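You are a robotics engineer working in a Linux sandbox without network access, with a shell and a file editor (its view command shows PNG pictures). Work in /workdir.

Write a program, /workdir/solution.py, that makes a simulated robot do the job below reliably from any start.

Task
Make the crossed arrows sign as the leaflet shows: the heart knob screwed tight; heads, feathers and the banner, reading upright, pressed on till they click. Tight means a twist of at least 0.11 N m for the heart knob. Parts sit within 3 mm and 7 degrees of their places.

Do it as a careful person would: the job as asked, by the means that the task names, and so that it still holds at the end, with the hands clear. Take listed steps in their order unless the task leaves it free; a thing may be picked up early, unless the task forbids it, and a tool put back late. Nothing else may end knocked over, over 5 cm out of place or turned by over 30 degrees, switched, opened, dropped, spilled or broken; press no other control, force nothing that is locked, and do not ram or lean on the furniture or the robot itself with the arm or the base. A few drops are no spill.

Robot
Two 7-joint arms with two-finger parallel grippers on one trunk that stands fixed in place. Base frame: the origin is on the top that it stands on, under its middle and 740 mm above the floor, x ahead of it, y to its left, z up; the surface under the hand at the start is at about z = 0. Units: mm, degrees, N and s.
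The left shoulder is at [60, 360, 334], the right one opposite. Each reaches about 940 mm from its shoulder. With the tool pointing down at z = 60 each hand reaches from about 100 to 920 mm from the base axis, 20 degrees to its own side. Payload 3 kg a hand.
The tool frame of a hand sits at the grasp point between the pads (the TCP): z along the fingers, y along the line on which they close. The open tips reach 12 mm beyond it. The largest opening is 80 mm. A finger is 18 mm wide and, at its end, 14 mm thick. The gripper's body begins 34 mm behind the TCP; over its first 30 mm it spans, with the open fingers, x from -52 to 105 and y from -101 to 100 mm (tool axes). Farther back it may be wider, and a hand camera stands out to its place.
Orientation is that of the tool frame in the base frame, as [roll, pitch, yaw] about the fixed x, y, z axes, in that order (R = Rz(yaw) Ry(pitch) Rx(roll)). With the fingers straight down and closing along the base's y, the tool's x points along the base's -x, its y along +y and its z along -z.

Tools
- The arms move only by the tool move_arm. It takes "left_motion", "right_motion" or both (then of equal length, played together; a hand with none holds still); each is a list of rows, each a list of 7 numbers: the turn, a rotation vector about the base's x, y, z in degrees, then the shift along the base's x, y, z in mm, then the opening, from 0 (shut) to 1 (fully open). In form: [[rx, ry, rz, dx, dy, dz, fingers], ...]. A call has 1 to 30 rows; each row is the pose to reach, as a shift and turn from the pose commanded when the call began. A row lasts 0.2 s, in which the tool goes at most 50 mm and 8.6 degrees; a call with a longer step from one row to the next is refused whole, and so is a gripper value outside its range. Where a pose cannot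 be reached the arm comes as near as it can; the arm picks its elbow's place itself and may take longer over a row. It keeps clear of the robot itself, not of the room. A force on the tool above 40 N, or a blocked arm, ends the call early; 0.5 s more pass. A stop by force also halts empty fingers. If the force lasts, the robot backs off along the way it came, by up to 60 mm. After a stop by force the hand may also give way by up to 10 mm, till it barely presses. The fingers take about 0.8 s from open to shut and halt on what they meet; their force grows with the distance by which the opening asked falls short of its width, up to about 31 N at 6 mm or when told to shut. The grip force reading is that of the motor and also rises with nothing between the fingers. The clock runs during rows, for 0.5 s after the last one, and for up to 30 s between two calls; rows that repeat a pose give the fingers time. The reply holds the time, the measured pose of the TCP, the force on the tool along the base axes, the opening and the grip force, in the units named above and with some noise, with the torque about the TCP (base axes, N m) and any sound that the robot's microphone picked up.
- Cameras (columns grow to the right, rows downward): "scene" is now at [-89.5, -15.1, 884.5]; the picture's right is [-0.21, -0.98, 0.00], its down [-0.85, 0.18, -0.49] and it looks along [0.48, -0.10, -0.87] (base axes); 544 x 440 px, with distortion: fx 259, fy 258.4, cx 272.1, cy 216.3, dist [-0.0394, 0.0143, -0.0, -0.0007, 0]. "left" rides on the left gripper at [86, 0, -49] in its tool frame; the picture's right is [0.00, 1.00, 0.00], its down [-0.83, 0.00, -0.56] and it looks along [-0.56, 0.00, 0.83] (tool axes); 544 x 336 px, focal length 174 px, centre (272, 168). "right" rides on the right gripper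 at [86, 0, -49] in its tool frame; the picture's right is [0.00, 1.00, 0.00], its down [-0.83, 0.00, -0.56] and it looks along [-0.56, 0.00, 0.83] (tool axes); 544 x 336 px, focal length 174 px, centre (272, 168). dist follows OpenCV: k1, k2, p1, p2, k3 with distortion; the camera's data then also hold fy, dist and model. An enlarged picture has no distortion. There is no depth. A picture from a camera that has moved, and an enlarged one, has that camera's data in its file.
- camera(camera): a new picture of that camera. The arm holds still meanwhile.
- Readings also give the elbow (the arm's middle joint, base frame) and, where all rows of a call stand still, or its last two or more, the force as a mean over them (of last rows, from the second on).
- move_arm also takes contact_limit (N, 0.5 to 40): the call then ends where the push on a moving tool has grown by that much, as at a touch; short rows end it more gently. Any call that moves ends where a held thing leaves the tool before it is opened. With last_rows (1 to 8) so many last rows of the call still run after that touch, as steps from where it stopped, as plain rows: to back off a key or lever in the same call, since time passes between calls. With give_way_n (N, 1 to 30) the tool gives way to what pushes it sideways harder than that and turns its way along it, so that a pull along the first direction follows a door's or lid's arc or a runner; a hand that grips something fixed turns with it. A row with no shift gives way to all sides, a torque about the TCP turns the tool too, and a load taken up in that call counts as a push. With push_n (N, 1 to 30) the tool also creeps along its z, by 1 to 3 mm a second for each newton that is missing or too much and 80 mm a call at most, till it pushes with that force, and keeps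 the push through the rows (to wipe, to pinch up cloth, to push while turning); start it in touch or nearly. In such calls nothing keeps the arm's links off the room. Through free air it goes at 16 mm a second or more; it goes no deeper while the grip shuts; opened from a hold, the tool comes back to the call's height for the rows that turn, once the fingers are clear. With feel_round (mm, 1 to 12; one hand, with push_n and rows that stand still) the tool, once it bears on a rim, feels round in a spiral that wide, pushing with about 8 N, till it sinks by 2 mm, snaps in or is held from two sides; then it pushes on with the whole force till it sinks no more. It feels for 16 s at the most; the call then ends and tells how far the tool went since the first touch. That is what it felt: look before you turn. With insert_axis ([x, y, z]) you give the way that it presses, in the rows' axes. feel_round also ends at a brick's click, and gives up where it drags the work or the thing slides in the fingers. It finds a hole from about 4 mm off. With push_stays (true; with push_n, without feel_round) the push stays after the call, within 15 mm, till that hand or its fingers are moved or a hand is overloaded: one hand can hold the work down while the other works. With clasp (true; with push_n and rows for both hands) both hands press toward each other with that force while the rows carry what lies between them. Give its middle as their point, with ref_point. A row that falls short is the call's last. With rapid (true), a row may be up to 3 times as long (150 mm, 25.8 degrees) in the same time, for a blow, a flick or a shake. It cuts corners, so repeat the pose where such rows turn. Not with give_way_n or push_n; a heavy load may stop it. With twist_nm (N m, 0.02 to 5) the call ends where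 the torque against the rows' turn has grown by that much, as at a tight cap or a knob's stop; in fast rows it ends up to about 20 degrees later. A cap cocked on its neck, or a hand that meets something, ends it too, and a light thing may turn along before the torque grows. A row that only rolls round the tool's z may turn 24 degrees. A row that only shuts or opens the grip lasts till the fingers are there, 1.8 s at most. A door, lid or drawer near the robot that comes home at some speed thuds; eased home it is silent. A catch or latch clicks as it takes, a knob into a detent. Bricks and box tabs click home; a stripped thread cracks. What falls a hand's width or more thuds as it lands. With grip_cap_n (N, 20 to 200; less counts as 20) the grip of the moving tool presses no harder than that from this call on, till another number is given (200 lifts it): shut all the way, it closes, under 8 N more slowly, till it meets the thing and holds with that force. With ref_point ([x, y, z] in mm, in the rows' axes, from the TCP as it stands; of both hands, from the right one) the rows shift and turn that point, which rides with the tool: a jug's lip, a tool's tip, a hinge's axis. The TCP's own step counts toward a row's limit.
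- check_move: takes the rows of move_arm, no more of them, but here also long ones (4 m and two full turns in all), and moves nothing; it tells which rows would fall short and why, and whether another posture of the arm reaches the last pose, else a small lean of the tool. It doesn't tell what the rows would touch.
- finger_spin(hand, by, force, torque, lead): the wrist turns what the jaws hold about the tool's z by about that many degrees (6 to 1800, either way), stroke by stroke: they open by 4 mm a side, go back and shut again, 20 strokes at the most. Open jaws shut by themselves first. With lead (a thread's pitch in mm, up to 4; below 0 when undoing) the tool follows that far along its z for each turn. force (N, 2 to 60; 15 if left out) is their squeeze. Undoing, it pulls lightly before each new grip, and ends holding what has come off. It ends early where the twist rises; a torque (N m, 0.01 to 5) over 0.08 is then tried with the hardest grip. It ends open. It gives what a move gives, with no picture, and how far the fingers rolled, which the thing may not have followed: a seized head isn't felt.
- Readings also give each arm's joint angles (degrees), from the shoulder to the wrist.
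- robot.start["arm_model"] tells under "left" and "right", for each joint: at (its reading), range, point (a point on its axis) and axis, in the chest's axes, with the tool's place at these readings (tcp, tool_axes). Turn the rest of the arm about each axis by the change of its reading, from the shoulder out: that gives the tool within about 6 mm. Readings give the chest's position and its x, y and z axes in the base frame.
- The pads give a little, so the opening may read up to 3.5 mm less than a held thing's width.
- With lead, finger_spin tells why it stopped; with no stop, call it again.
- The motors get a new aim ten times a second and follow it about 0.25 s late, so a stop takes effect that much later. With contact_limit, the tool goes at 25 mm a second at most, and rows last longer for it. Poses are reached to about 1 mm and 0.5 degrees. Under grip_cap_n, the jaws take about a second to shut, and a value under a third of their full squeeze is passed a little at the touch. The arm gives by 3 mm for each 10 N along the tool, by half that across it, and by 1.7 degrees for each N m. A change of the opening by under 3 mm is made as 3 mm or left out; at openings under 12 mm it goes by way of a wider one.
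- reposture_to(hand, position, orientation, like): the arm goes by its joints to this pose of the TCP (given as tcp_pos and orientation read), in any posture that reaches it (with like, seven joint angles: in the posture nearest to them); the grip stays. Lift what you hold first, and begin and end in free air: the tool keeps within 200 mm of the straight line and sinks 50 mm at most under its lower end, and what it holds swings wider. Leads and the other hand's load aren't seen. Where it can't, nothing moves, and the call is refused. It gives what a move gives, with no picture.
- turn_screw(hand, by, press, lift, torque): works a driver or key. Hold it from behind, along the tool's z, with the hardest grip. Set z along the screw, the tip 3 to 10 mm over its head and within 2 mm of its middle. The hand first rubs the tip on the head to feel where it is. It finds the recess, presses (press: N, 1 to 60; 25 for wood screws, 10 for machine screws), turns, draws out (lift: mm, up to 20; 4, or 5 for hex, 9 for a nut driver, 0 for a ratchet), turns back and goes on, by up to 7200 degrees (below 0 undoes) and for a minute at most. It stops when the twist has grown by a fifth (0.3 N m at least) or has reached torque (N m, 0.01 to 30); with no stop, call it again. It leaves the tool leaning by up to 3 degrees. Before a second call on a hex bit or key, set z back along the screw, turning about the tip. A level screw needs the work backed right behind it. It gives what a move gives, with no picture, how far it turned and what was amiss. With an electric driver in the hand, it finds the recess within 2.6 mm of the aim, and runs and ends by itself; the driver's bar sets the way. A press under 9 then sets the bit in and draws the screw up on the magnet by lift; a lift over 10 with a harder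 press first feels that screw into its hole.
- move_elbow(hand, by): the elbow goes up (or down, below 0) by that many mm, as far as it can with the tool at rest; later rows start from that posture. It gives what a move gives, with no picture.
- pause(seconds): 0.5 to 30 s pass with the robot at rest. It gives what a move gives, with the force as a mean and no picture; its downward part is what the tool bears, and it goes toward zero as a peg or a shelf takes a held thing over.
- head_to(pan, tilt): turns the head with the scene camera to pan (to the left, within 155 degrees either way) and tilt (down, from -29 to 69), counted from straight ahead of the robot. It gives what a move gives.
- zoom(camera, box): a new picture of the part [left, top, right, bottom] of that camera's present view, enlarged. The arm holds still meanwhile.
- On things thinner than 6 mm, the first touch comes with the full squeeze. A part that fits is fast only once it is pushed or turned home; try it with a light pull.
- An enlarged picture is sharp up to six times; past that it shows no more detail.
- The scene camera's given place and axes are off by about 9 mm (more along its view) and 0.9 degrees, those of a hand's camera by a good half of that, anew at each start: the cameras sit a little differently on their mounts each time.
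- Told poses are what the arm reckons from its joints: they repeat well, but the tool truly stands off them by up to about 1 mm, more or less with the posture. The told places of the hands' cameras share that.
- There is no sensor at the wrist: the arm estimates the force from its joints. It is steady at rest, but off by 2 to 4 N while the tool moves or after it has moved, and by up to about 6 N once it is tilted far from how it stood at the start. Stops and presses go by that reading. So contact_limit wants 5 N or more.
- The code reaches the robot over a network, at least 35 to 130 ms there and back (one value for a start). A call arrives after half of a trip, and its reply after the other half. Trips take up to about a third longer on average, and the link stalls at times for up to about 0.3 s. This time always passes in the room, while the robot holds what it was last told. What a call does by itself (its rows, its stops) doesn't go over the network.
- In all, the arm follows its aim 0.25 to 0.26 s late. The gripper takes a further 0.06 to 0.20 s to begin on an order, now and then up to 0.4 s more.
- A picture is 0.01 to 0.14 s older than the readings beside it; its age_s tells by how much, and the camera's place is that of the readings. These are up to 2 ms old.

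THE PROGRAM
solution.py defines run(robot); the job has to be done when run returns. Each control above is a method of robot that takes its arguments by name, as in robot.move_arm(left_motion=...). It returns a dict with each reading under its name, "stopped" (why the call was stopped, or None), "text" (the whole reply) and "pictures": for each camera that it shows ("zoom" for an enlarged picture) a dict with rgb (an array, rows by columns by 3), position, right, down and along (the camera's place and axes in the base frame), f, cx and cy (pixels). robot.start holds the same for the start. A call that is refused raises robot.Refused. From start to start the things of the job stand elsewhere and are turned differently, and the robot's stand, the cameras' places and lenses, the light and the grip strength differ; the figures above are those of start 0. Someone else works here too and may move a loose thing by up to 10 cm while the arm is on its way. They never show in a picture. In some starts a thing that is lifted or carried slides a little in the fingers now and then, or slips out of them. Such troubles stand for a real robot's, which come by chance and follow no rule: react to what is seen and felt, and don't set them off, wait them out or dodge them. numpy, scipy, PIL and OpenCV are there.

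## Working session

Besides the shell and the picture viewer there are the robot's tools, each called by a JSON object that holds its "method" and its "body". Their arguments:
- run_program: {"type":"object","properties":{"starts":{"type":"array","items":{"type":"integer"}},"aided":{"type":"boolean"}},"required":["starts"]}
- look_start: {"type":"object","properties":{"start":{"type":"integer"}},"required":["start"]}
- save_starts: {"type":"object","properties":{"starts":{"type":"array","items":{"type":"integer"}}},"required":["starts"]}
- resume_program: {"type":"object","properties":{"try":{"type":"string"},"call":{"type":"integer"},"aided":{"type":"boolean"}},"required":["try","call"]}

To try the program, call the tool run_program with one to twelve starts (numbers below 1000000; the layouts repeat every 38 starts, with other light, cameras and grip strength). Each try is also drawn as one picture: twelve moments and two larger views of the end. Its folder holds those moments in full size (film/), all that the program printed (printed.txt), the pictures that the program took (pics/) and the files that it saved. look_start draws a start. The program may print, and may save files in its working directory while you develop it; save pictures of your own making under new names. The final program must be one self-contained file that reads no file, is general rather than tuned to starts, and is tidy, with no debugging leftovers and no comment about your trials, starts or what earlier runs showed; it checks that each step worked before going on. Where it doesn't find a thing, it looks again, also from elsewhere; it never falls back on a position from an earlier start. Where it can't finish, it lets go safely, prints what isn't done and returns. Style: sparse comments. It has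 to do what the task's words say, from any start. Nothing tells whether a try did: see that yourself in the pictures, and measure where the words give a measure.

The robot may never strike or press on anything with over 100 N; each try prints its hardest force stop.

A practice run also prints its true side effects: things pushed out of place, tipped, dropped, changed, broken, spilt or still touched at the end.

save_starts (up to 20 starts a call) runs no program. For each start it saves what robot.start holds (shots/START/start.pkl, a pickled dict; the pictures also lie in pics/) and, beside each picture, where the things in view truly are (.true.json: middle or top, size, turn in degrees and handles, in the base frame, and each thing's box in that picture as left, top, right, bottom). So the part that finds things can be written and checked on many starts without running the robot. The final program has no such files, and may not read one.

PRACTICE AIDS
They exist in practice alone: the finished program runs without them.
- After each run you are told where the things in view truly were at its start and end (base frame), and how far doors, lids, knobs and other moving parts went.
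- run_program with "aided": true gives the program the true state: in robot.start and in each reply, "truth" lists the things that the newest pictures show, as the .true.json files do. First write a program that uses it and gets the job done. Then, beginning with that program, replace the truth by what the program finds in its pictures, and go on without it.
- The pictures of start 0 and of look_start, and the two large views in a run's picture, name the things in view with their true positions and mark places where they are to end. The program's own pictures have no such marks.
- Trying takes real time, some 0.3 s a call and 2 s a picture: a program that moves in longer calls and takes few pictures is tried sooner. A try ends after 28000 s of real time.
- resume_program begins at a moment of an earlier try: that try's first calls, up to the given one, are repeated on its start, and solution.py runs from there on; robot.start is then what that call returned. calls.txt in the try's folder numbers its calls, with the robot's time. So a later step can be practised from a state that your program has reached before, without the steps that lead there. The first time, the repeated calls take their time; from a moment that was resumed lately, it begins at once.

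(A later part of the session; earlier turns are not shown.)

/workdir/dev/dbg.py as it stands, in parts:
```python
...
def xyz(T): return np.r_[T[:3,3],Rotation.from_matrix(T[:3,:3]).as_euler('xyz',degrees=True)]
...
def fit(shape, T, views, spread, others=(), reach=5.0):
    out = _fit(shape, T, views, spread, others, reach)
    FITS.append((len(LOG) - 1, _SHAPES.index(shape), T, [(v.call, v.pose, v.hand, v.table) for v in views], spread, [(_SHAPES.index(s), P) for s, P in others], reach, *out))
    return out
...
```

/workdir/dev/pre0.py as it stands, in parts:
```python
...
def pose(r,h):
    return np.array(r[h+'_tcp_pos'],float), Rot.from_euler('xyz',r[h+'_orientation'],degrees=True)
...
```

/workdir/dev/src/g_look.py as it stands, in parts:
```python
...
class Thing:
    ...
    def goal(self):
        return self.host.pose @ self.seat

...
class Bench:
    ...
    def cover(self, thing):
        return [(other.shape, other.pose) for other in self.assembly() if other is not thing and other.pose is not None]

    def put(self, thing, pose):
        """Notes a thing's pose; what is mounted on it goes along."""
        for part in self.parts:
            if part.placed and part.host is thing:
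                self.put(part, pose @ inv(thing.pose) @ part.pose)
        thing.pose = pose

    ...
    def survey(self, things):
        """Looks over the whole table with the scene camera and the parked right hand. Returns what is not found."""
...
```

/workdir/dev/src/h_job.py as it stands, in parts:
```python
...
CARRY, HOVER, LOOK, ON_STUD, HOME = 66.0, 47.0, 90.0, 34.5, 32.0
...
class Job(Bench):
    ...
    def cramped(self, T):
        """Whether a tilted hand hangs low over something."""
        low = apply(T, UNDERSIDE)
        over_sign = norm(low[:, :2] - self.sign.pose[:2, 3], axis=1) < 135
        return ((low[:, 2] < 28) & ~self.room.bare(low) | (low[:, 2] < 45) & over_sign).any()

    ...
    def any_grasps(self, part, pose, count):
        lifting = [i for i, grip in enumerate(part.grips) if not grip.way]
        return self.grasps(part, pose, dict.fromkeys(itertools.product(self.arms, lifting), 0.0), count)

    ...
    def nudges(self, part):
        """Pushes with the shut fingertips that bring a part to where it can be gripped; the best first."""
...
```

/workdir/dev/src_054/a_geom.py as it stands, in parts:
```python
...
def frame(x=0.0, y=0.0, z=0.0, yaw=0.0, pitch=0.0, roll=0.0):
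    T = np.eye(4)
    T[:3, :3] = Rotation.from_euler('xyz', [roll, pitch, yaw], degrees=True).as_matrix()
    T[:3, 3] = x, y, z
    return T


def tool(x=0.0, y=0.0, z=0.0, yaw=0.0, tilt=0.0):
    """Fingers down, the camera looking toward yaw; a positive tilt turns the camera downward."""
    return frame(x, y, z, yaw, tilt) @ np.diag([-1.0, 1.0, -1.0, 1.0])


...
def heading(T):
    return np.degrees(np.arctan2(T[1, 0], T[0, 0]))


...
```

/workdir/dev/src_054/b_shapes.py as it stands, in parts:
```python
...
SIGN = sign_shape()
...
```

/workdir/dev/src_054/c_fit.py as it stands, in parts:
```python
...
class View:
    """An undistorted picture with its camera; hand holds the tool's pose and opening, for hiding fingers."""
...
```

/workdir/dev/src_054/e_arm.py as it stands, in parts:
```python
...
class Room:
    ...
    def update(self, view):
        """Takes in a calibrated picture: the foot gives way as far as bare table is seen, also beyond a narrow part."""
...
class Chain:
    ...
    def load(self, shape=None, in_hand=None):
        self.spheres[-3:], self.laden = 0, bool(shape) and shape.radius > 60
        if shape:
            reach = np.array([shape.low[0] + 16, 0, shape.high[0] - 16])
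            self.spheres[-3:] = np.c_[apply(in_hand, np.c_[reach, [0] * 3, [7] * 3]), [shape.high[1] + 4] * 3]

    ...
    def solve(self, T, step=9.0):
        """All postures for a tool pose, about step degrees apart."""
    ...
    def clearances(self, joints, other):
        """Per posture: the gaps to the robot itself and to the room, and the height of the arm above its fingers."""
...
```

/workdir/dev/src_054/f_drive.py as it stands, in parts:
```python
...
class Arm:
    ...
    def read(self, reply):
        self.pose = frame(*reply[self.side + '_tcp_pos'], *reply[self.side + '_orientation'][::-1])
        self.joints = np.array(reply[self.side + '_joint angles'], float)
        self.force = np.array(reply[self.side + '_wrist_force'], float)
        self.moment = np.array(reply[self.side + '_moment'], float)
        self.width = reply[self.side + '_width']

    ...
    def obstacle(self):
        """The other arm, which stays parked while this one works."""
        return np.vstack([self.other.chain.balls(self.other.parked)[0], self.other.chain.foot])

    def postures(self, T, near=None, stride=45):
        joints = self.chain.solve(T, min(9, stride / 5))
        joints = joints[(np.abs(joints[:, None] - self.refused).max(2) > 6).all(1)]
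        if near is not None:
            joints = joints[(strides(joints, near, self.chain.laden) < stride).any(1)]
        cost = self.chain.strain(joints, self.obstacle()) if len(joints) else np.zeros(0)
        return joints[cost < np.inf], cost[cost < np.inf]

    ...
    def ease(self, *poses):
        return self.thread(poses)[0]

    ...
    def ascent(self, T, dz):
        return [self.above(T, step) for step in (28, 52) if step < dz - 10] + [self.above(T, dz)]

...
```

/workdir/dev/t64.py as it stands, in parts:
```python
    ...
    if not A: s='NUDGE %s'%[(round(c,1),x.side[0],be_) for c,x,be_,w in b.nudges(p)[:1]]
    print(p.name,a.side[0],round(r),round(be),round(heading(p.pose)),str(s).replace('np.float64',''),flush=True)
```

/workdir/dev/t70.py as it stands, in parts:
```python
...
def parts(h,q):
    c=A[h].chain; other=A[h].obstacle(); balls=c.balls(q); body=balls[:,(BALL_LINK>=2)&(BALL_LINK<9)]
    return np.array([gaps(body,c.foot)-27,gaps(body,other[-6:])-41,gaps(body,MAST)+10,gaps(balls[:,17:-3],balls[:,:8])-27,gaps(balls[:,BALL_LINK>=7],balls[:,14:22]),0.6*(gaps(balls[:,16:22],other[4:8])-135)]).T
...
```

```bash
cd /workdir; ls runs/054_start1118 runs/054_start1118/pics | head -20; ls runs/054_start1118/pics | wc -l; sed -n 170,200p runs/054_start1118/calls.txt | tr '\n' ';'
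```

```text
runs/054_start1118:
calls.txt
film
film.png
pics
printed.txt
solution.py

runs/054_start1118/pics:
000_left.json
000_left.png
000_right.json
000_right.png
000_scene.json
000_scene.png
005_scene.json
005_scene.png
006_zoom.json
006_zoom.png
007_zoom.json
216
170 220.7 s move_arm;171 224.7 s move_arm;172 226.2 s move_arm;173 226.2 s check_move;174 227.8 s move_arm;175 227.9 s check_move;176 229.2 s move_arm;177 241.9 s reposture_to;178 241.9 s camera;179 242.2 s zoom;180 248.2 s zoom;181 279.3 s reposture_to;182 279.4 s camera;183 279.6 s zoom;184 285.6 s move_arm;185 285.6 s check_move;186 287.0 s move_arm;187 287.0 s zoom;188 287.1 s check_move;189 287.9 s move_arm;190 287.9 s check_move;191 292.1 s move_arm;192 293.7 s move_arm;193 293.8 s check_move;194 295.7 s move_arm;195 297.1 s reposture_to;196 297.2 s camera;197 298.1 s reposture_to;198 298.9 s reposture_to;199 299.8 s reposture_to;200 300.7 s reposture_to;
```

View /workdir/runs/054_start1118/film.png

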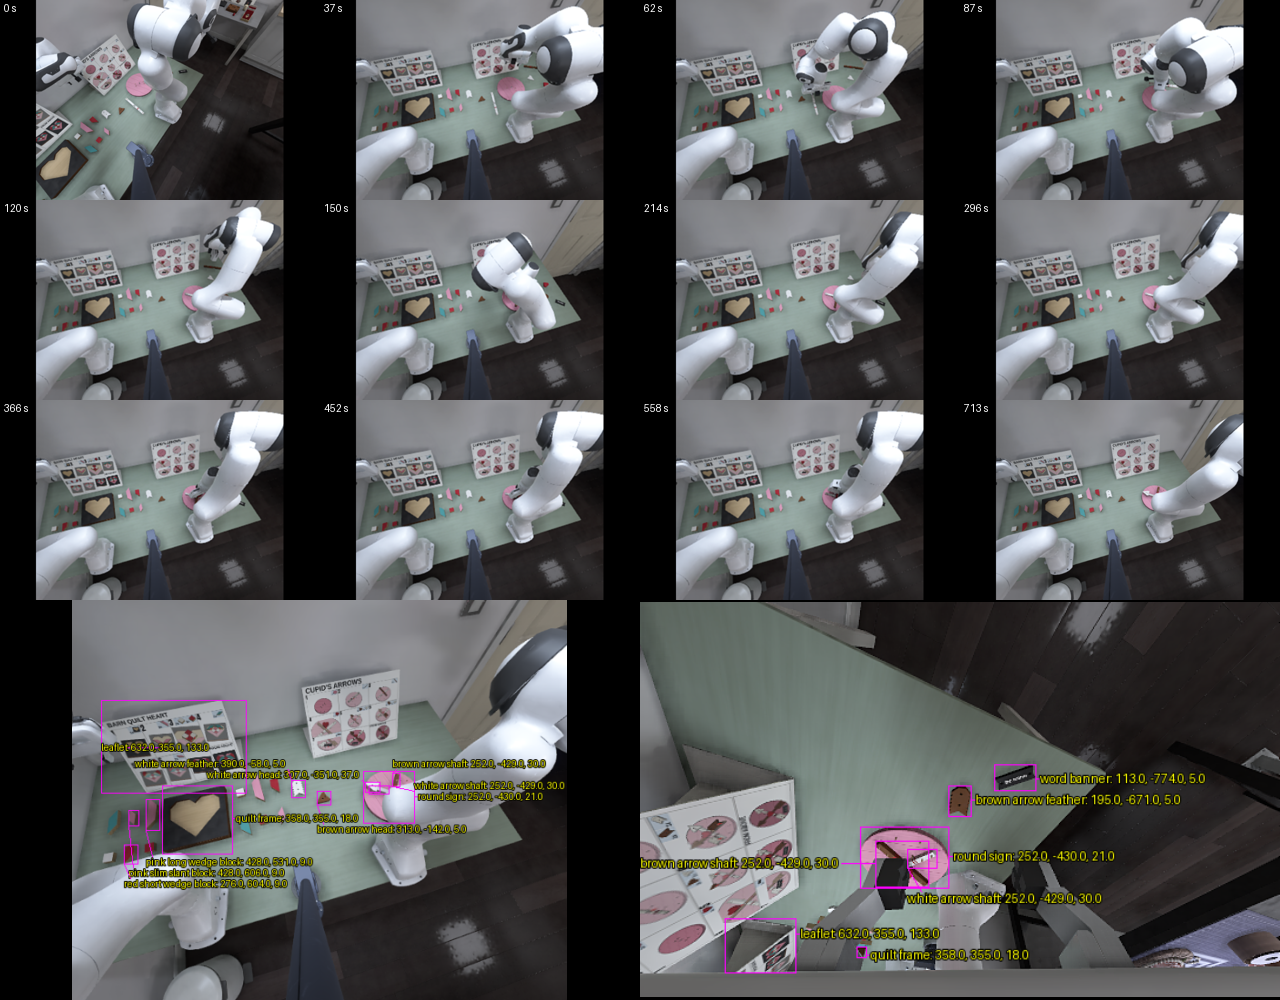

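View /workdir/runs/054_start1119/film.png

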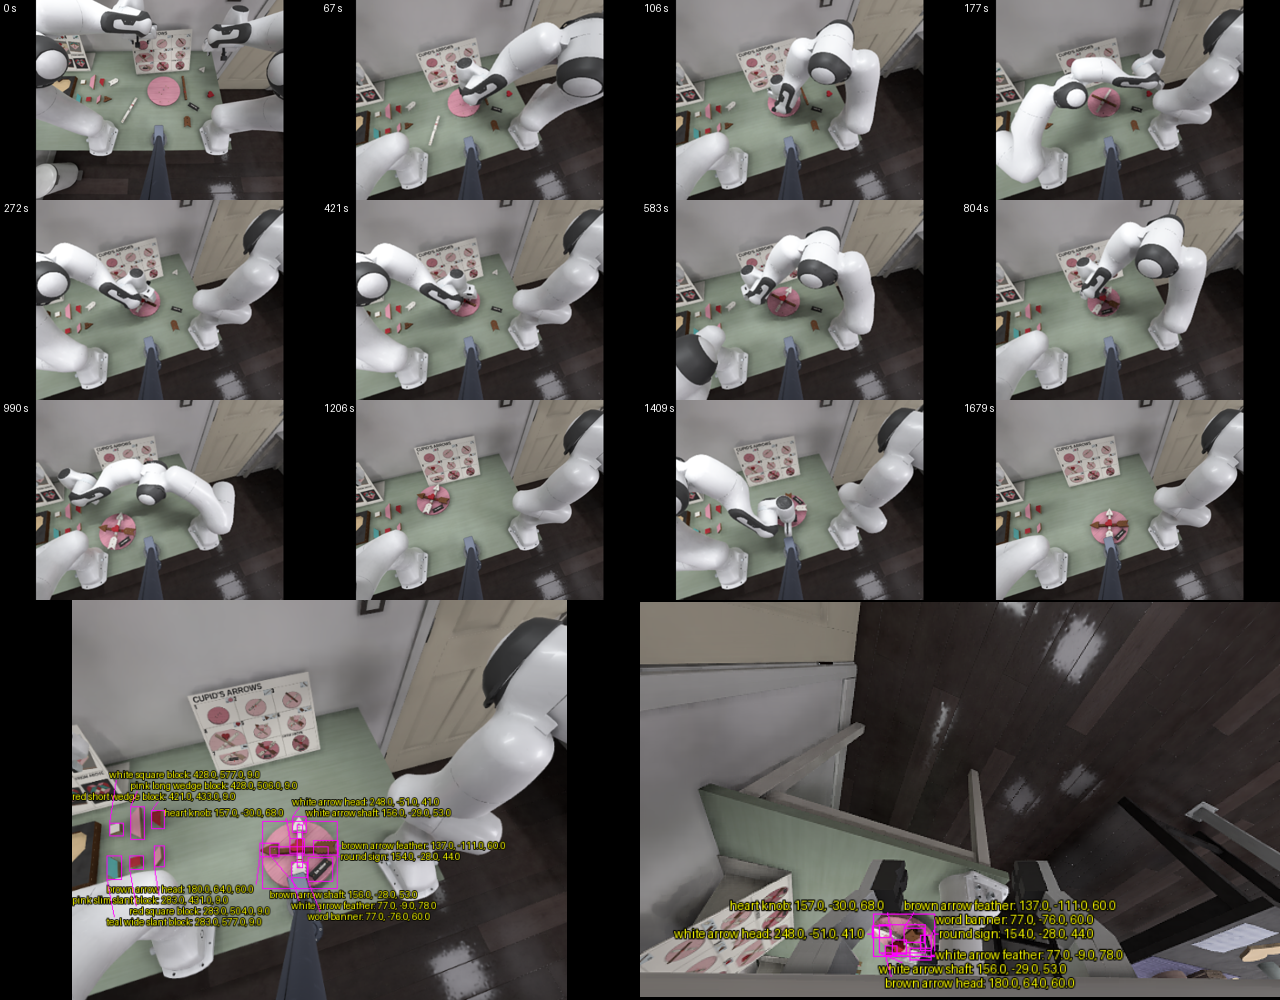

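```bash
cd /workdir; cat runs/054_start1119/pics/$(ls runs/054_start1119/pics | grep right.json | sed -n 5p); echo; cat > dev/pl.py <<'P'
import sys,glob,json,os,numpy as np
d='/workdir/runs/'+sys.argv[1]; a,b=int(sys.argv[2]),int(sys.argv[3])
calls={int(l.split()[0]):l.split()[1]+' '+l.split()[3] for l in open(d+'/calls.txt') if l[0].isdigit()}
out=[]
for f in sorted(glob.glob(d+'/pics/*.json'),key=lambda f:int(os.path.basename(f).split('_')[0])):
    n=int(os.path.basename(f).split('_')[0])
    if a<=n<=b and 'zoom' not in f:
        j=json.load(open(f)); out.append('%d%s t%s %s'%(n,os.path.basename(f).split('_')[1][0],calls.get(n,'0 ').split()[0].split('.')[0],','.join('%.0f'%x for x in j['position'])))
print(' | '.join(out))
P
python3 dev/pl.py 054_start1119 300 720
```

```text
{"position": [310.2, -158.8, 219.1], "right": [-1.0, -0.0028, -0.0054], "down": [-0.0054, 0.8267, 0.5627], "along": [0.0029, 0.5627, -0.8267], "f": 174.0, "cx": 272.0, "cy": 168.0, "age_s": 0.047}
300l t378 352,-119,108 | 322l t411 362,-119,108 | 340l t436 362,-118,108 | 361l t457 352,-119,108 | 379l t472 419,24,109 | 390l t483 421,23,198 | 394r t486 517,-402,153 | 397r t498 596,-398,153 | 413r t529 471,-147,129 | 414r t530 471,-146,129 | 418r t534 471,-147,111 | 433r t560 470,-145,186 | 440l t564 291,317,153 | 444l t570 289,303,153 | 459l t585 282,216,129 | 476r t600 282,216,154 | 499r t624 470,80,129 | 500r t625 470,80,129 | 504r t627 469,83,111 | 519r t646 469,82,185 | 524l t653 386,429,152 | 540l t667 237,82,129 | 541l t667 238,82,129 | 545l t676 239,83,110 | 560l t693 239,84,186 | 564l t697 260,-169,123 | 569l t699 137,-64,138 | 583l t710 127,-26,114 | 595l t720 214,-121,152 | 611l t737 361,-25,128 | 612l t738 360,-25,128 | 616l t744 360,-28,111 | 641l t773 362,-28,184 | 646l t775 291,-161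,153 | 665l t800 265,-119,129 | 666l t804 265,-120,129 | 670l t807 264,-122,110 | 687l t823 265,-122,171 | 690l t824 262,-34,238 | 699l t833 402,-114,239 | 704l t838 436,13,239 | 711r t845 348,84,193 | 712r t845 349,83,193 | 716r t848 349,-43,153 | 720r t852 354,-36,183
```

```bash
cd /workdir; ls runs/054_start1119/pics/*.png | awk -F/ '{print $NF}' | awk -F_ '$1>=519 && $1<=521 || $1>=687 && $1<=716' | tr '\n' ' '; cat > dev/mont.py <<'P'
import sys,cv2,numpy as np
d='/workdir/runs/'+sys.argv[1]+'/pics/'; ims=[]
import glob
for n in sys.argv[2:]:
    f=glob.glob(d+'%03d_*.png'%int(n))[0]; im=cv2.resize(cv2.imread(f),(480,296)); cv2.putText(im,n,(4,18),0,0.6,(0,255,255),2); ims.append(im)
while len(ims)%3: ims.append(ims[0]*0)
cv2.imwrite('/workdir/dev/m.png',np.vstack([np.hstack(ims[i:i+3]) for i in range(0,len(ims),3)]))
P
```

```text
519_right.png 520_zoom.png 687_left.png 688_zoom.png 690_left.png 691_zoom.png 692_zoom.png 693_zoom.png 694_zoom.png 695_zoom.png 696_zoom.png 697_zoom.png 699_left.png 700_zoom.png 701_zoom.png 702_zoom.png 704_left.png 705_zoom.png 706_zoom.png 707_zoom.png 711_right.png 712_right.png 713_zoom.png 716_right.png 
```

```bash
cd /workdir; python3 dev/mont.py 054_start1119 520 690 694 699 702 704 707 712 713; cat dev/replay.py 2>/dev/null | head -50; ls dev/*.py | tr '\n' ' ' | cut -c1-900
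```

```text
# replay.py run solution.py : runs a build against a run's log (same calls only)
import sys,os,pickle,cv2,numpy as np,runpy
run=sys.argv[1]; L=pickle.load(open(f'/workdir/runs/{run}/log.pkl','rb'))
for n,kw,r in L:
    if isinstance(r,dict):
        for p in (r.get('pictures') or {}).values(): p['rgb']=cv2.imdecode(p['rgb'],1)
class Robot:
    class Refused(Exception): pass
    start=L[0][2]; i=0
    def __getattr__(s,name):
        def f(**kw):
            s.i+=1; n,k,r=L[s.i]
            assert n==name,('diverged',s.i,n,name)
            if isinstance(r,str): raise s.Refused(r)
            return r
        return f
g=runpy.run_path(os.path.abspath(sys.argv[2])); os.makedirs('/workdir/runs/replay',exist_ok=True); os.chdir('/workdir/runs/replay'); g['run'](Robot())
dev/chk.py dev/cl.py dev/clean_044.py dev/clean_047.py dev/clean_053.py dev/clean_054.py dev/dbg.py dev/ed.py dev/fv.py dev/geo.py dev/kin0.py dev/lib0.py dev/m2.py dev/m3.py dev/mont.py dev/pk.py dev/pl.py dev/pre0.py dev/replay.py dev/rp.py dev/survey.py dev/t1.py dev/t10.py dev/t11.py dev/t12.py dev/t13.py dev/t14.py dev/t15.py dev/t16.py dev/t17.py dev/t18.py dev/t19.py dev/t2.py dev/t20.py dev/t21.py dev/t22.py dev/t23.py dev/t24.py dev/t25.py dev/t26.py dev/t27.py dev/t28.py dev/t29.py dev/t3.py dev/t30.py dev/t31.py dev/t32.py dev/t33.py dev/t34.py dev/t35.py dev/t36.py dev/t37.py dev/t38.py dev/t39.py dev/t4.py dev/t40.py dev/t41.py dev/t42.py dev/t43.py dev/t44.py dev/t45.py dev/t46.py dev/t47.py dev/t48.py dev/t49.py dev/t5.py dev/t50.py dev/t51.py dev/t52.py dev/t53.py dev/t54.py dev/t55.py dev/t56.py dev/t57.py dev/t58.py dev/t59.py dev/t6.py dev/t60.py dev/t61.py dev/t62.py 
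```

View /workdir/dev/m.png

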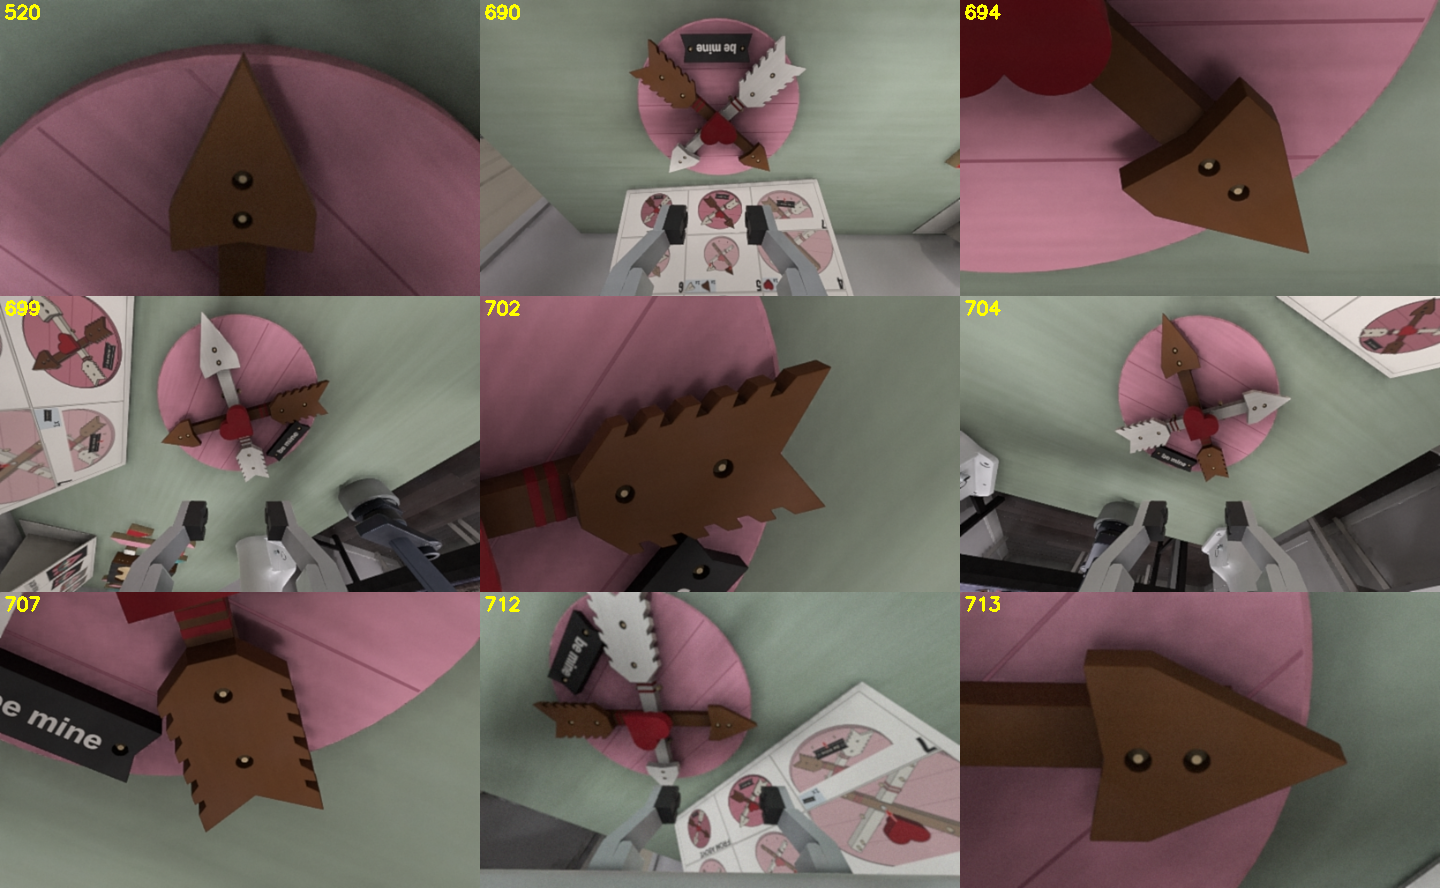

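```bash
cd /workdir; cat > dev/off.py <<'P'
import sys,glob,json,pickle,cv2,numpy as np,runpy,time
src=''.join(open(f).read() for f in sorted(glob.glob('/workdir/dev/src/[a-z]_*.py')))+open('/workdir/dev/dbg.py').read()
exec(compile(src,'sol','exec'),globals())
START=pickle.load(open('/workdir/runs/053_start1102/log.pkl','rb'))[0][2]
class Fake:
    class Refused(Exception): pass
    start=START; n=0
def pic(run,n):
    f=glob.glob('/workdir/runs/%s/pics/%03d_*.json'%(run,n))[0]; j=json.load(open(f)); j['rgb']=cv2.imread(f[:-4]+'png')[...,::-1]; return j
def scene_job(run):
    job=Job(Fake()); n=min(int(f.split('/')[-1][:3]) for f in glob.glob('/workdir/runs/%s/pics/*_scene.json'%run) if '/000' not in f)
    whole=View(pic(run,n)); job.room.survey([whole]+[View(pic(run,n+k),whole.table) for k in range(1,9)])
    for arm in job.arms:
        j,c=arm.postures(arm.home); arm.joints=arm.parked=j[c.argmin()]; arm.pose=arm.aim=arm.home
    return job
P
cat > dev/t100.py <<'P'
exec(open('/workdir/dev/off.py').read())
run='054_start1119'; job=scene_job(run)
for whole,zs,zp in ((690,691,(694,696)),(699,700,(701,702)),(704,705,(706,707))):
    w=View(pic(run,whole)); z=View(pic(run,zs),w.table)
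    job.sign.pose=frame(353,-36,0,-88)
    for p in job.parts: p.pose=p.goal(); p.placed=True
    job.knob.pose=frame(353,-36,HOME,-84)
    T=job.sign.pose
    for r in (9,4): T,s=fit(SIGN,T,[z],(10,10,4,1,1,5),job.cover(job.sign),r)
    job.put(job.sign,T); print('sign',xyz(T),round(s,2))
    for p,n in zip((job.parts[4],job.parts[6]),zp):
        T,s=fit(p.shape,p.pose,[View(pic(run,n),w.table)],(1.5,1.5,1,.5,1,2),job.cover(p),4); print('  ',p.name,xyz(inv(p.goal())@T),round(s,2))
P
python3 dev/t100.py; python3 dev/pl.py 054_start1106 100 160; tail -22 runs/054_start1106/calls.txt | tr '\n' ';'
```

```text
sign [359.9 -36.5   0.1  -0.3  -0.  -88.9] 0.8
   brown head [ 1.6 -0.5 -1.5 -0.1 -0.3  0.2] 0.99
   brown feather [ 0.2 -0.2 -0.9 -0.2  0.  -0.3] 0.98
sign [355.5 -30.7  -0.1   0.1  -0.  -89. ] 0.62
   brown head [ 2.3  1.8 -2.4 -0.2  0.   0.2] 0.99
   brown feather [ 0.9  1.1 -0.8 -0.2  0.2 -0.1] 0.98
sign [350.8 -34.7   0.4   0.7   0.3 -89. ] 0.79
   brown head [ 0.9  0.3 -2.  -0.3 -0.2  0.3] 0.94
   brown feather [-0.2  0.1 -0.7 -0.   0.6 -0.1] 0.99
100l t120 396,32,129 | 101l t121 396,32,129 | 105l t125 397,31,111 | 123l t152 397,31,171 | 128s t168 -92,-18,883 | 137r t180 305,-914,379 | 143l t197 363,-295,120 | 151r t204 204,-5,219 | 155r t227 455,-22,219 | 160r t0 432,-165,260
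135 176.6 s zoom;136 180.3 s reposture_to;137 180.3 s camera;138 180.4 s zoom;139 180.8 s zoom;140 181.3 s camera;141 197.3 s reposture_to;142 197.3 s camera;143 197.6 s zoom;144 199.3 s move_arm;145 199.4 s check_move;146 200.7 s move_arm;147 200.8 s zoom;148 201.7 s reposture_to;149 202.5 s reposture_to;150 203.3 s reposture_to;151 204.2 s reposture_to;152 205.1 s reposture_to;153 227.5 s reposture_to;154 227.5 s camera;155 227.8 s zoom;156 262.5 s reposture_to;
```

View /workdir/runs/054_start1106/film.png

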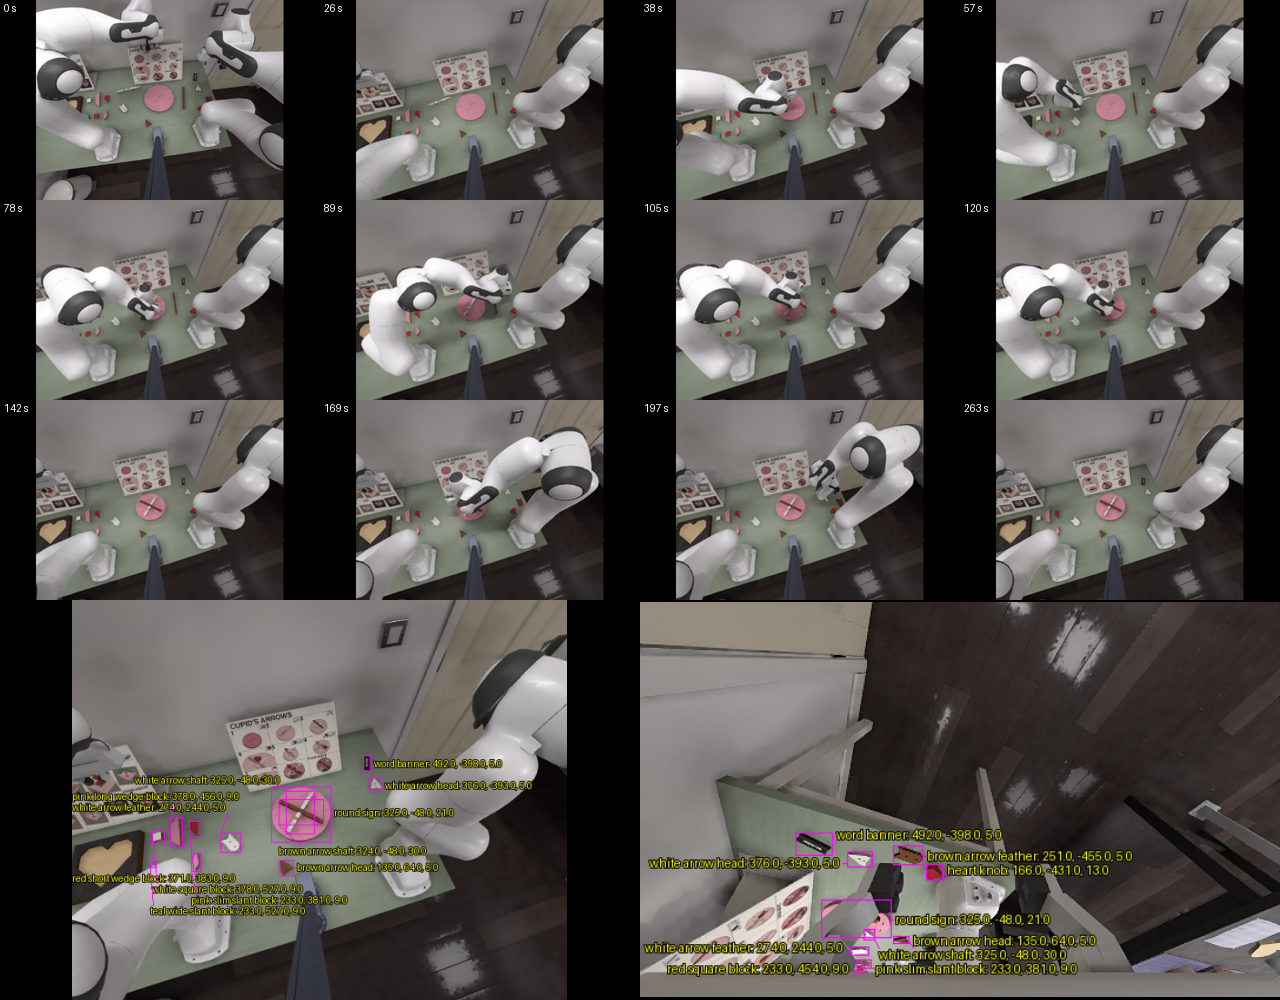

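```bash
cd /workdir; cat > dev/t101.py <<'P'
exec(open('/workdir/dev/off.py').read())
run='054_start1106'; job=scene_job(run); print('wall',job.room.wall)
for n in (137,140,142,154):
    job.room.update(View(pic(run,n),hand=(View(pic(run,n)).told@inv(np.array([[0,-.83,-.56,86],[1,0,0,0],[0,-.56,.83,-49],[0,0,0,1]])),80)))
print('wall',job.room.wall)
job.sign.pose=frame(325,-48,0,-88)
for p in job.parts[:2]: p.pose=p.goal(); p.placed=p.done=True
for p,(x,y,a) in zip(job.parts[2:],((166,-431,-77),(376,-393,-11),(135,64,24),(274,244,-147),(251,-455,175),(492,-398,-21))): p.pose=frame(x,y,0,a)
for a in job.arms: a.handicap=0
k=job.knob; arm=job.arms[0]
im=np.uint8(job.room.table)*255; cv2.imwrite('/workdir/dev/m.png',cv2.resize(im[::-1,::-1][60:,150:330],None,fx=4,fy=4,interpolation=0))
t=time.time(); print(job.any_grasps(k,k.pose,4), time.time()-t)
for i,g in enumerate(k.grips):
    T=k.pose@g.pose
    for a in job.arms:
        q=a.chain.solve(T)
        if len(q):
            own,room,h=a.chain.clearances(q,a.obstacle()); b=np.minimum(own+2,np.minimum(room,h+4)-8).argmax()
            if min(own[b]+2,room[b]-8,h[b]-4)>-12: print(a.side,i,g.tilt,round(heading(T)),'own %.0f room %.0f h %.0f'%(own[b],room[b],h[b]),'cramped',job.cramped(T),'ease %.1f %.1f'%(a.ease(T),a.ease(T,*a.ascent(T,LOOK))))
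t=time.time(); print(len(job.nudges(k)), time.time()-t)
P
python3 dev/t101.py | head -50
```

```text
wall 632.0Traceback (most recent call last):
  File "/workdir/dev/t101.py", line 4, in <module>
    job.room.update(View(pic(run,n),hand=(View(pic(run,n)).told@inv(np.array([[0,-.83,-.56,86],[1,0,0,0],[0,-.56,.83,-49],[0,0,0,1]])),80)))
                         ~~~^^^^^^^
  File "<string>", line 9, in pic
IndexError: list index out of range
```

View /workdir/dev/m.png

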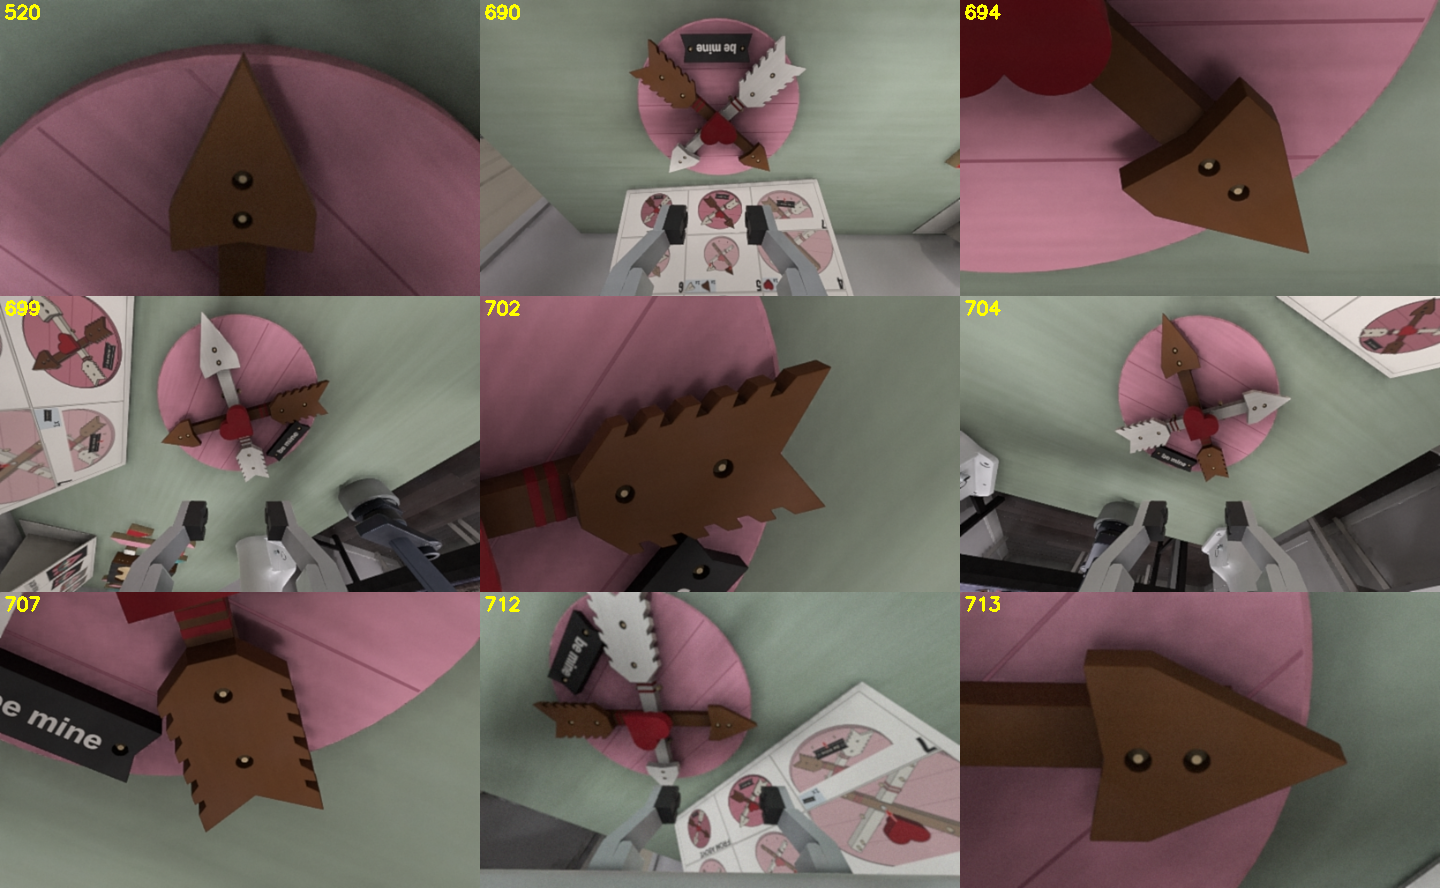

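```bash
cd /workdir; ls runs/054_start1106/pics/*.png | awk -F/ '{print $NF}' | awk -F_ '$1>=120' | tr '\n' ' '; sed -n '118,136p' runs/054_start1106/calls.txt | tr '\n' ';'; cat runs/054_start1106/printed.txt | head -3
```

```text
123_left.png 124_zoom.png 128_scene.png 129_zoom.png 130_zoom.png 131_zoom.png 132_zoom.png 133_zoom.png 134_zoom.png 135_zoom.png 136_zoom.png 137_right.png 139_zoom.png 143_left.png 144_zoom.png 151_right.png 152_zoom.png 153_zoom.png 155_right.png 156_zoom.png 157_zoom.png 160_right.png 161_zoom.png 162_zoom.png 163_right.png 166_right.png 167_zoom.png 171_zoom.png 179_right.png 180_zoom.png 118 132.6 s zoom;119 142.2 s camera;120 143.1 s zoom;121 149.8 s reposture_to;122 152.0 s reposture_to;123 152.0 s camera;124 152.3 s zoom;125 159.4 s reposture_to;126 161.7 s reposture_to;127 165.3 s reposture_to;128 168.7 s reposture_to;129 168.8 s camera;130 168.9 s zoom;131 169.3 s zoom;132 176.1 s reposture_to;133 176.1 s camera;134 176.2 s zoom;135 176.6 s zoom;136 180.3 s reposture_to;Setback: the heart knob does not lie as was thought.
Setback: the heart knob is out of reach.
Setback: the heart knob is out of reach.
```

```bash
cd /workdir; python3 dev/mont.py 054_start1106 137 166 167 171 179 180; cp dev/m.png dev/m2.png; sed -i 's/(137,140,142,154)/(143,163,166,179)/' dev/t101.py; python3 dev/t101.py | head -50; python3 dev/pl.py 054_start1106 160 200
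```

```text
wall 632.0
wall 632.0
[] 1.2596983909606934
right 3 45 148 own -5 room 277 h 19 cramped True ease inf inf
right 12 -20 -32 own -3 room 247 h 39 cramped False ease inf inf
right 13 -27 -32 own 4 room 225 h 25 cramped True ease 7.2 inf
right 31 45 103 own -12 room 349 h 19 cramped False ease inf inf
right 39 -10 -77 own -12 room 362 h 48 cramped False ease inf inf
right 40 -20 -77 own -12 room 291 h 39 cramped False ease inf inf
right 41 -27 -77 own -12 room 308 h 25 cramped True ease inf inf
right 58 30 -167 own -9 room 142 h 35 cramped False ease inf inf
right 59 45 -167 own -9 room 138 h 19 cramped False ease inf inf
right 68 -20 13 own -12 room 145 h 39 cramped False ease inf inf
right 69 -27 13 own -9 room 213 h 25 cramped False ease inf inf
right 73 45 148 own -13 room 275 h 19 cramped True ease inf inf
right 82 -20 -32 own -10 room 240 h 39 cramped False ease inf inf
right 83 -27 -32 own -3 room 226 h 25 cramped True ease inf inf
right 101 45 148 own -1 room 273 h 19 cramped True ease 11.2 3.4
right 109 -10 -32 own -11 room 255 h 48 cramped False ease inf inf
right 110 -20 -32 own 0 room 243 h 39 cramped False ease 10.3 inf
right 111 -27 -32 own 8 room 224 h 25 cramped True ease 5.0 inf
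0 4.223254442214966
160r t0 432,-165,260 | 163r t0 432,-165,259 | 166r t0 252,-373,212 | 179r t0 252,-374,211
```

View /workdir/dev/m2.png

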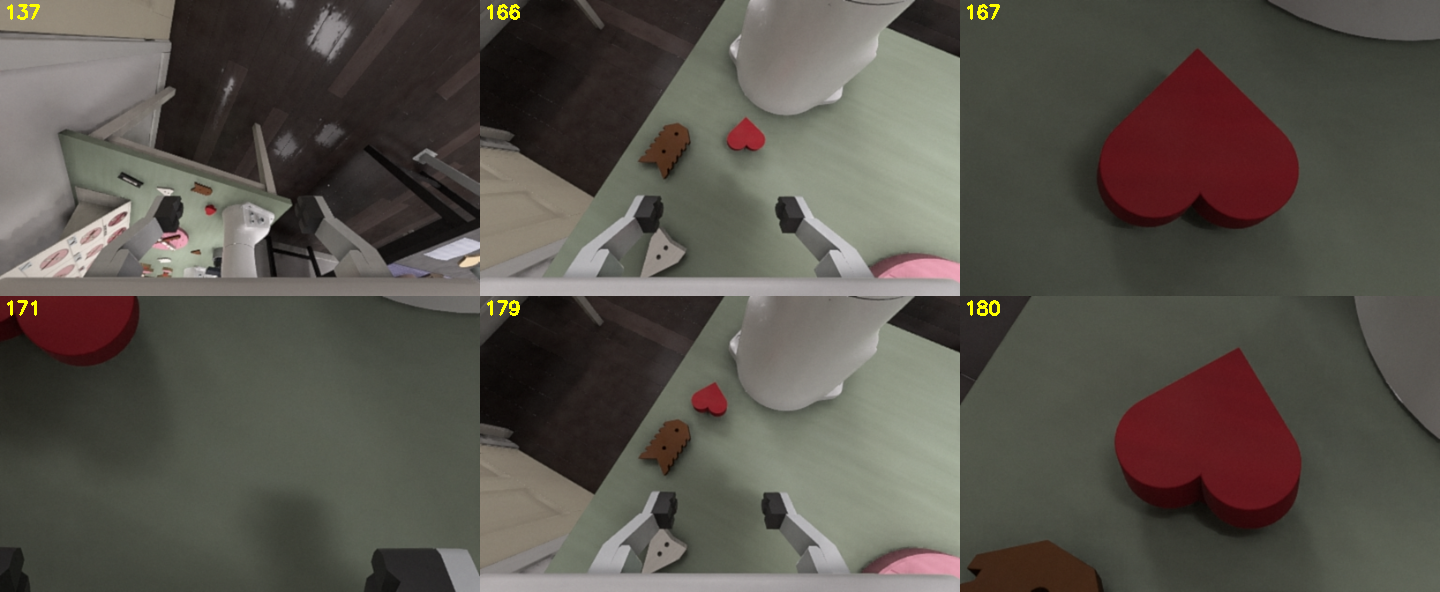

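```bash
cd /workdir; cat > dev/t102.py <<'P'
exec(open('/workdir/dev/off.py').read())
job=scene_job('054_start1118')
def aw(x,y):
    return [round(np.mean([min(arm.ease(tool(x,y,60,yaw)),12) for yaw in range(0,360,45)]),1) for arm in job.arms]
t=time.time()
for r in (200,210,220,230,240,255,276,300): print(r,[aw(60+r*np.cos(b),-360+r*np.sin(b)) for b in np.radians((-45,-20,0,25,50))])
print('1118',aw(252,-430),time.time()-t)
print('far',[(x,aw(x,-400)) for x in (400,430,450,470,490)])
job=scene_job('054_start1106')
print('mast',[(x,aw(x,0)) for x in (180,200,230,260,330,380,410,440)])
P
python3 dev/t102.py | sed 's/np.float64//g; s/[()]//g'; python3 dev/pl.py 054_start1104 100 420
```

```text
200 [[7.6, 12.0], [8.1, 12.0], [7.6, 12.0], [10.1, 11.8], [7.7, 6.6]]
210 [[5.0, 12.0], [4.3, 12.0], [5.8, 12.0], [5.1, 10.1], [6.5, 5.2]]
220 [[2.7, 12.0], [2.5, 12.0], [3.1, 12.0], [2.7, 4.2], [3.5, 4.7]]
230 [[1.8, 12.0], [1.8, 12.0], [1.8, 10.8], [1.8, 1.7], [1.9, 1.9]]
240 [[1.4, 12.0], [1.4, 12.0], [1.4, 6.3], [1.4, 1.0], [1.4, 0.3]]
255 [[1.4, 12.0], [1.4, 12.0], [1.4, 3.2], [1.4, 0.4], [1.4, 0.0]]
276 [[1.6, 12.0], [1.6, 12.0], [1.6, 1.3], [1.6, 0.1], [1.6, 0.0]]
300 [[1.6, 12.0], [1.6, 12.0], [1.6, 0.4], [1.6, 0.0], [1.6, 0.0]]
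1118 [6.3, 12.0] 5.289792776107788
far [400, [0.7, 12.0], 430, [0.3, 12.0], 450, [0.1, 12.0], 470, [0.3, 12.0], 490, [4.8, 12.0]]
mast [180, [0.3, 0.3], 200, [0.1, 0.1], 230, [0.0, 0.0], 260, [0.0, 0.0], 330, [0.0, 0.0], 380, [4.8, 4.8], 410, [10.6, 10.6], 440, [12.0, 12.0]]
105r t147 389,-472,259 | 114r t163 293,-459,259 | 125l t177 381,-225,239 | 131r t183 498,-270,259 | 136r t189 311,-191,219 | 140r t193 464,-427,259 | 143r t194 464,-428,259 | 146r t198 424,-566,153 | 149r t201 425,-515,153 | 169r t224 404,-481,153 | 191r t244 264,-382,129 | 192r t244 264,-382,129 | 195r t246 264,-384,108 | 221r t280 298,-379,169 | 226r t284 168,-519,212 | 229r t292 186,-502,211 | 254r t325 112,-579,188 | 268r t335 158,-523,164 | 285r t351 264,-274,142 | 286r t353 264,-274,142 | 290r t356 263,-275,123 | 305r t381 271,-259,113 | 318r t401 415,-263,113 | 322r t408 397,-376,112 | 343r t437 398,-377,109 | 364r t468 394,-379,108 | 367r t472 381,-388,108 | 385r t500 405,-370,109 | 406r t532 398,-377,109
```

```bash
cd /workdir; ls runs/054_start1104/pics/*.png | awk -F/ '{print $NF}' | awk -F_ '$1>=221 && $1<=470' | tr '\n' ' '; python3 dev/mont.py 054_start1104 291 305 318 322 343 364 367 385 406
```

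```text
221_right.png 222_zoom.png 226_right.png 227_zoom.png 229_right.png 230_zoom.png 235_zoom.png 254_right.png 268_right.png 269_zoom.png 273_zoom.png 285_right.png 286_right.png 287_zoom.png 290_right.png 291_zoom.png 305_right.png 318_right.png 322_right.png 331_zoom.png 343_right.png 352_zoom.png 364_right.png 367_right.png 375_zoom.png 385_right.png 394_zoom.png 406_right.png 415_zoom.png 427_right.png 436_zoom.png 447_right.png 451_right.png 459_zoom.png 468_right.png 
```

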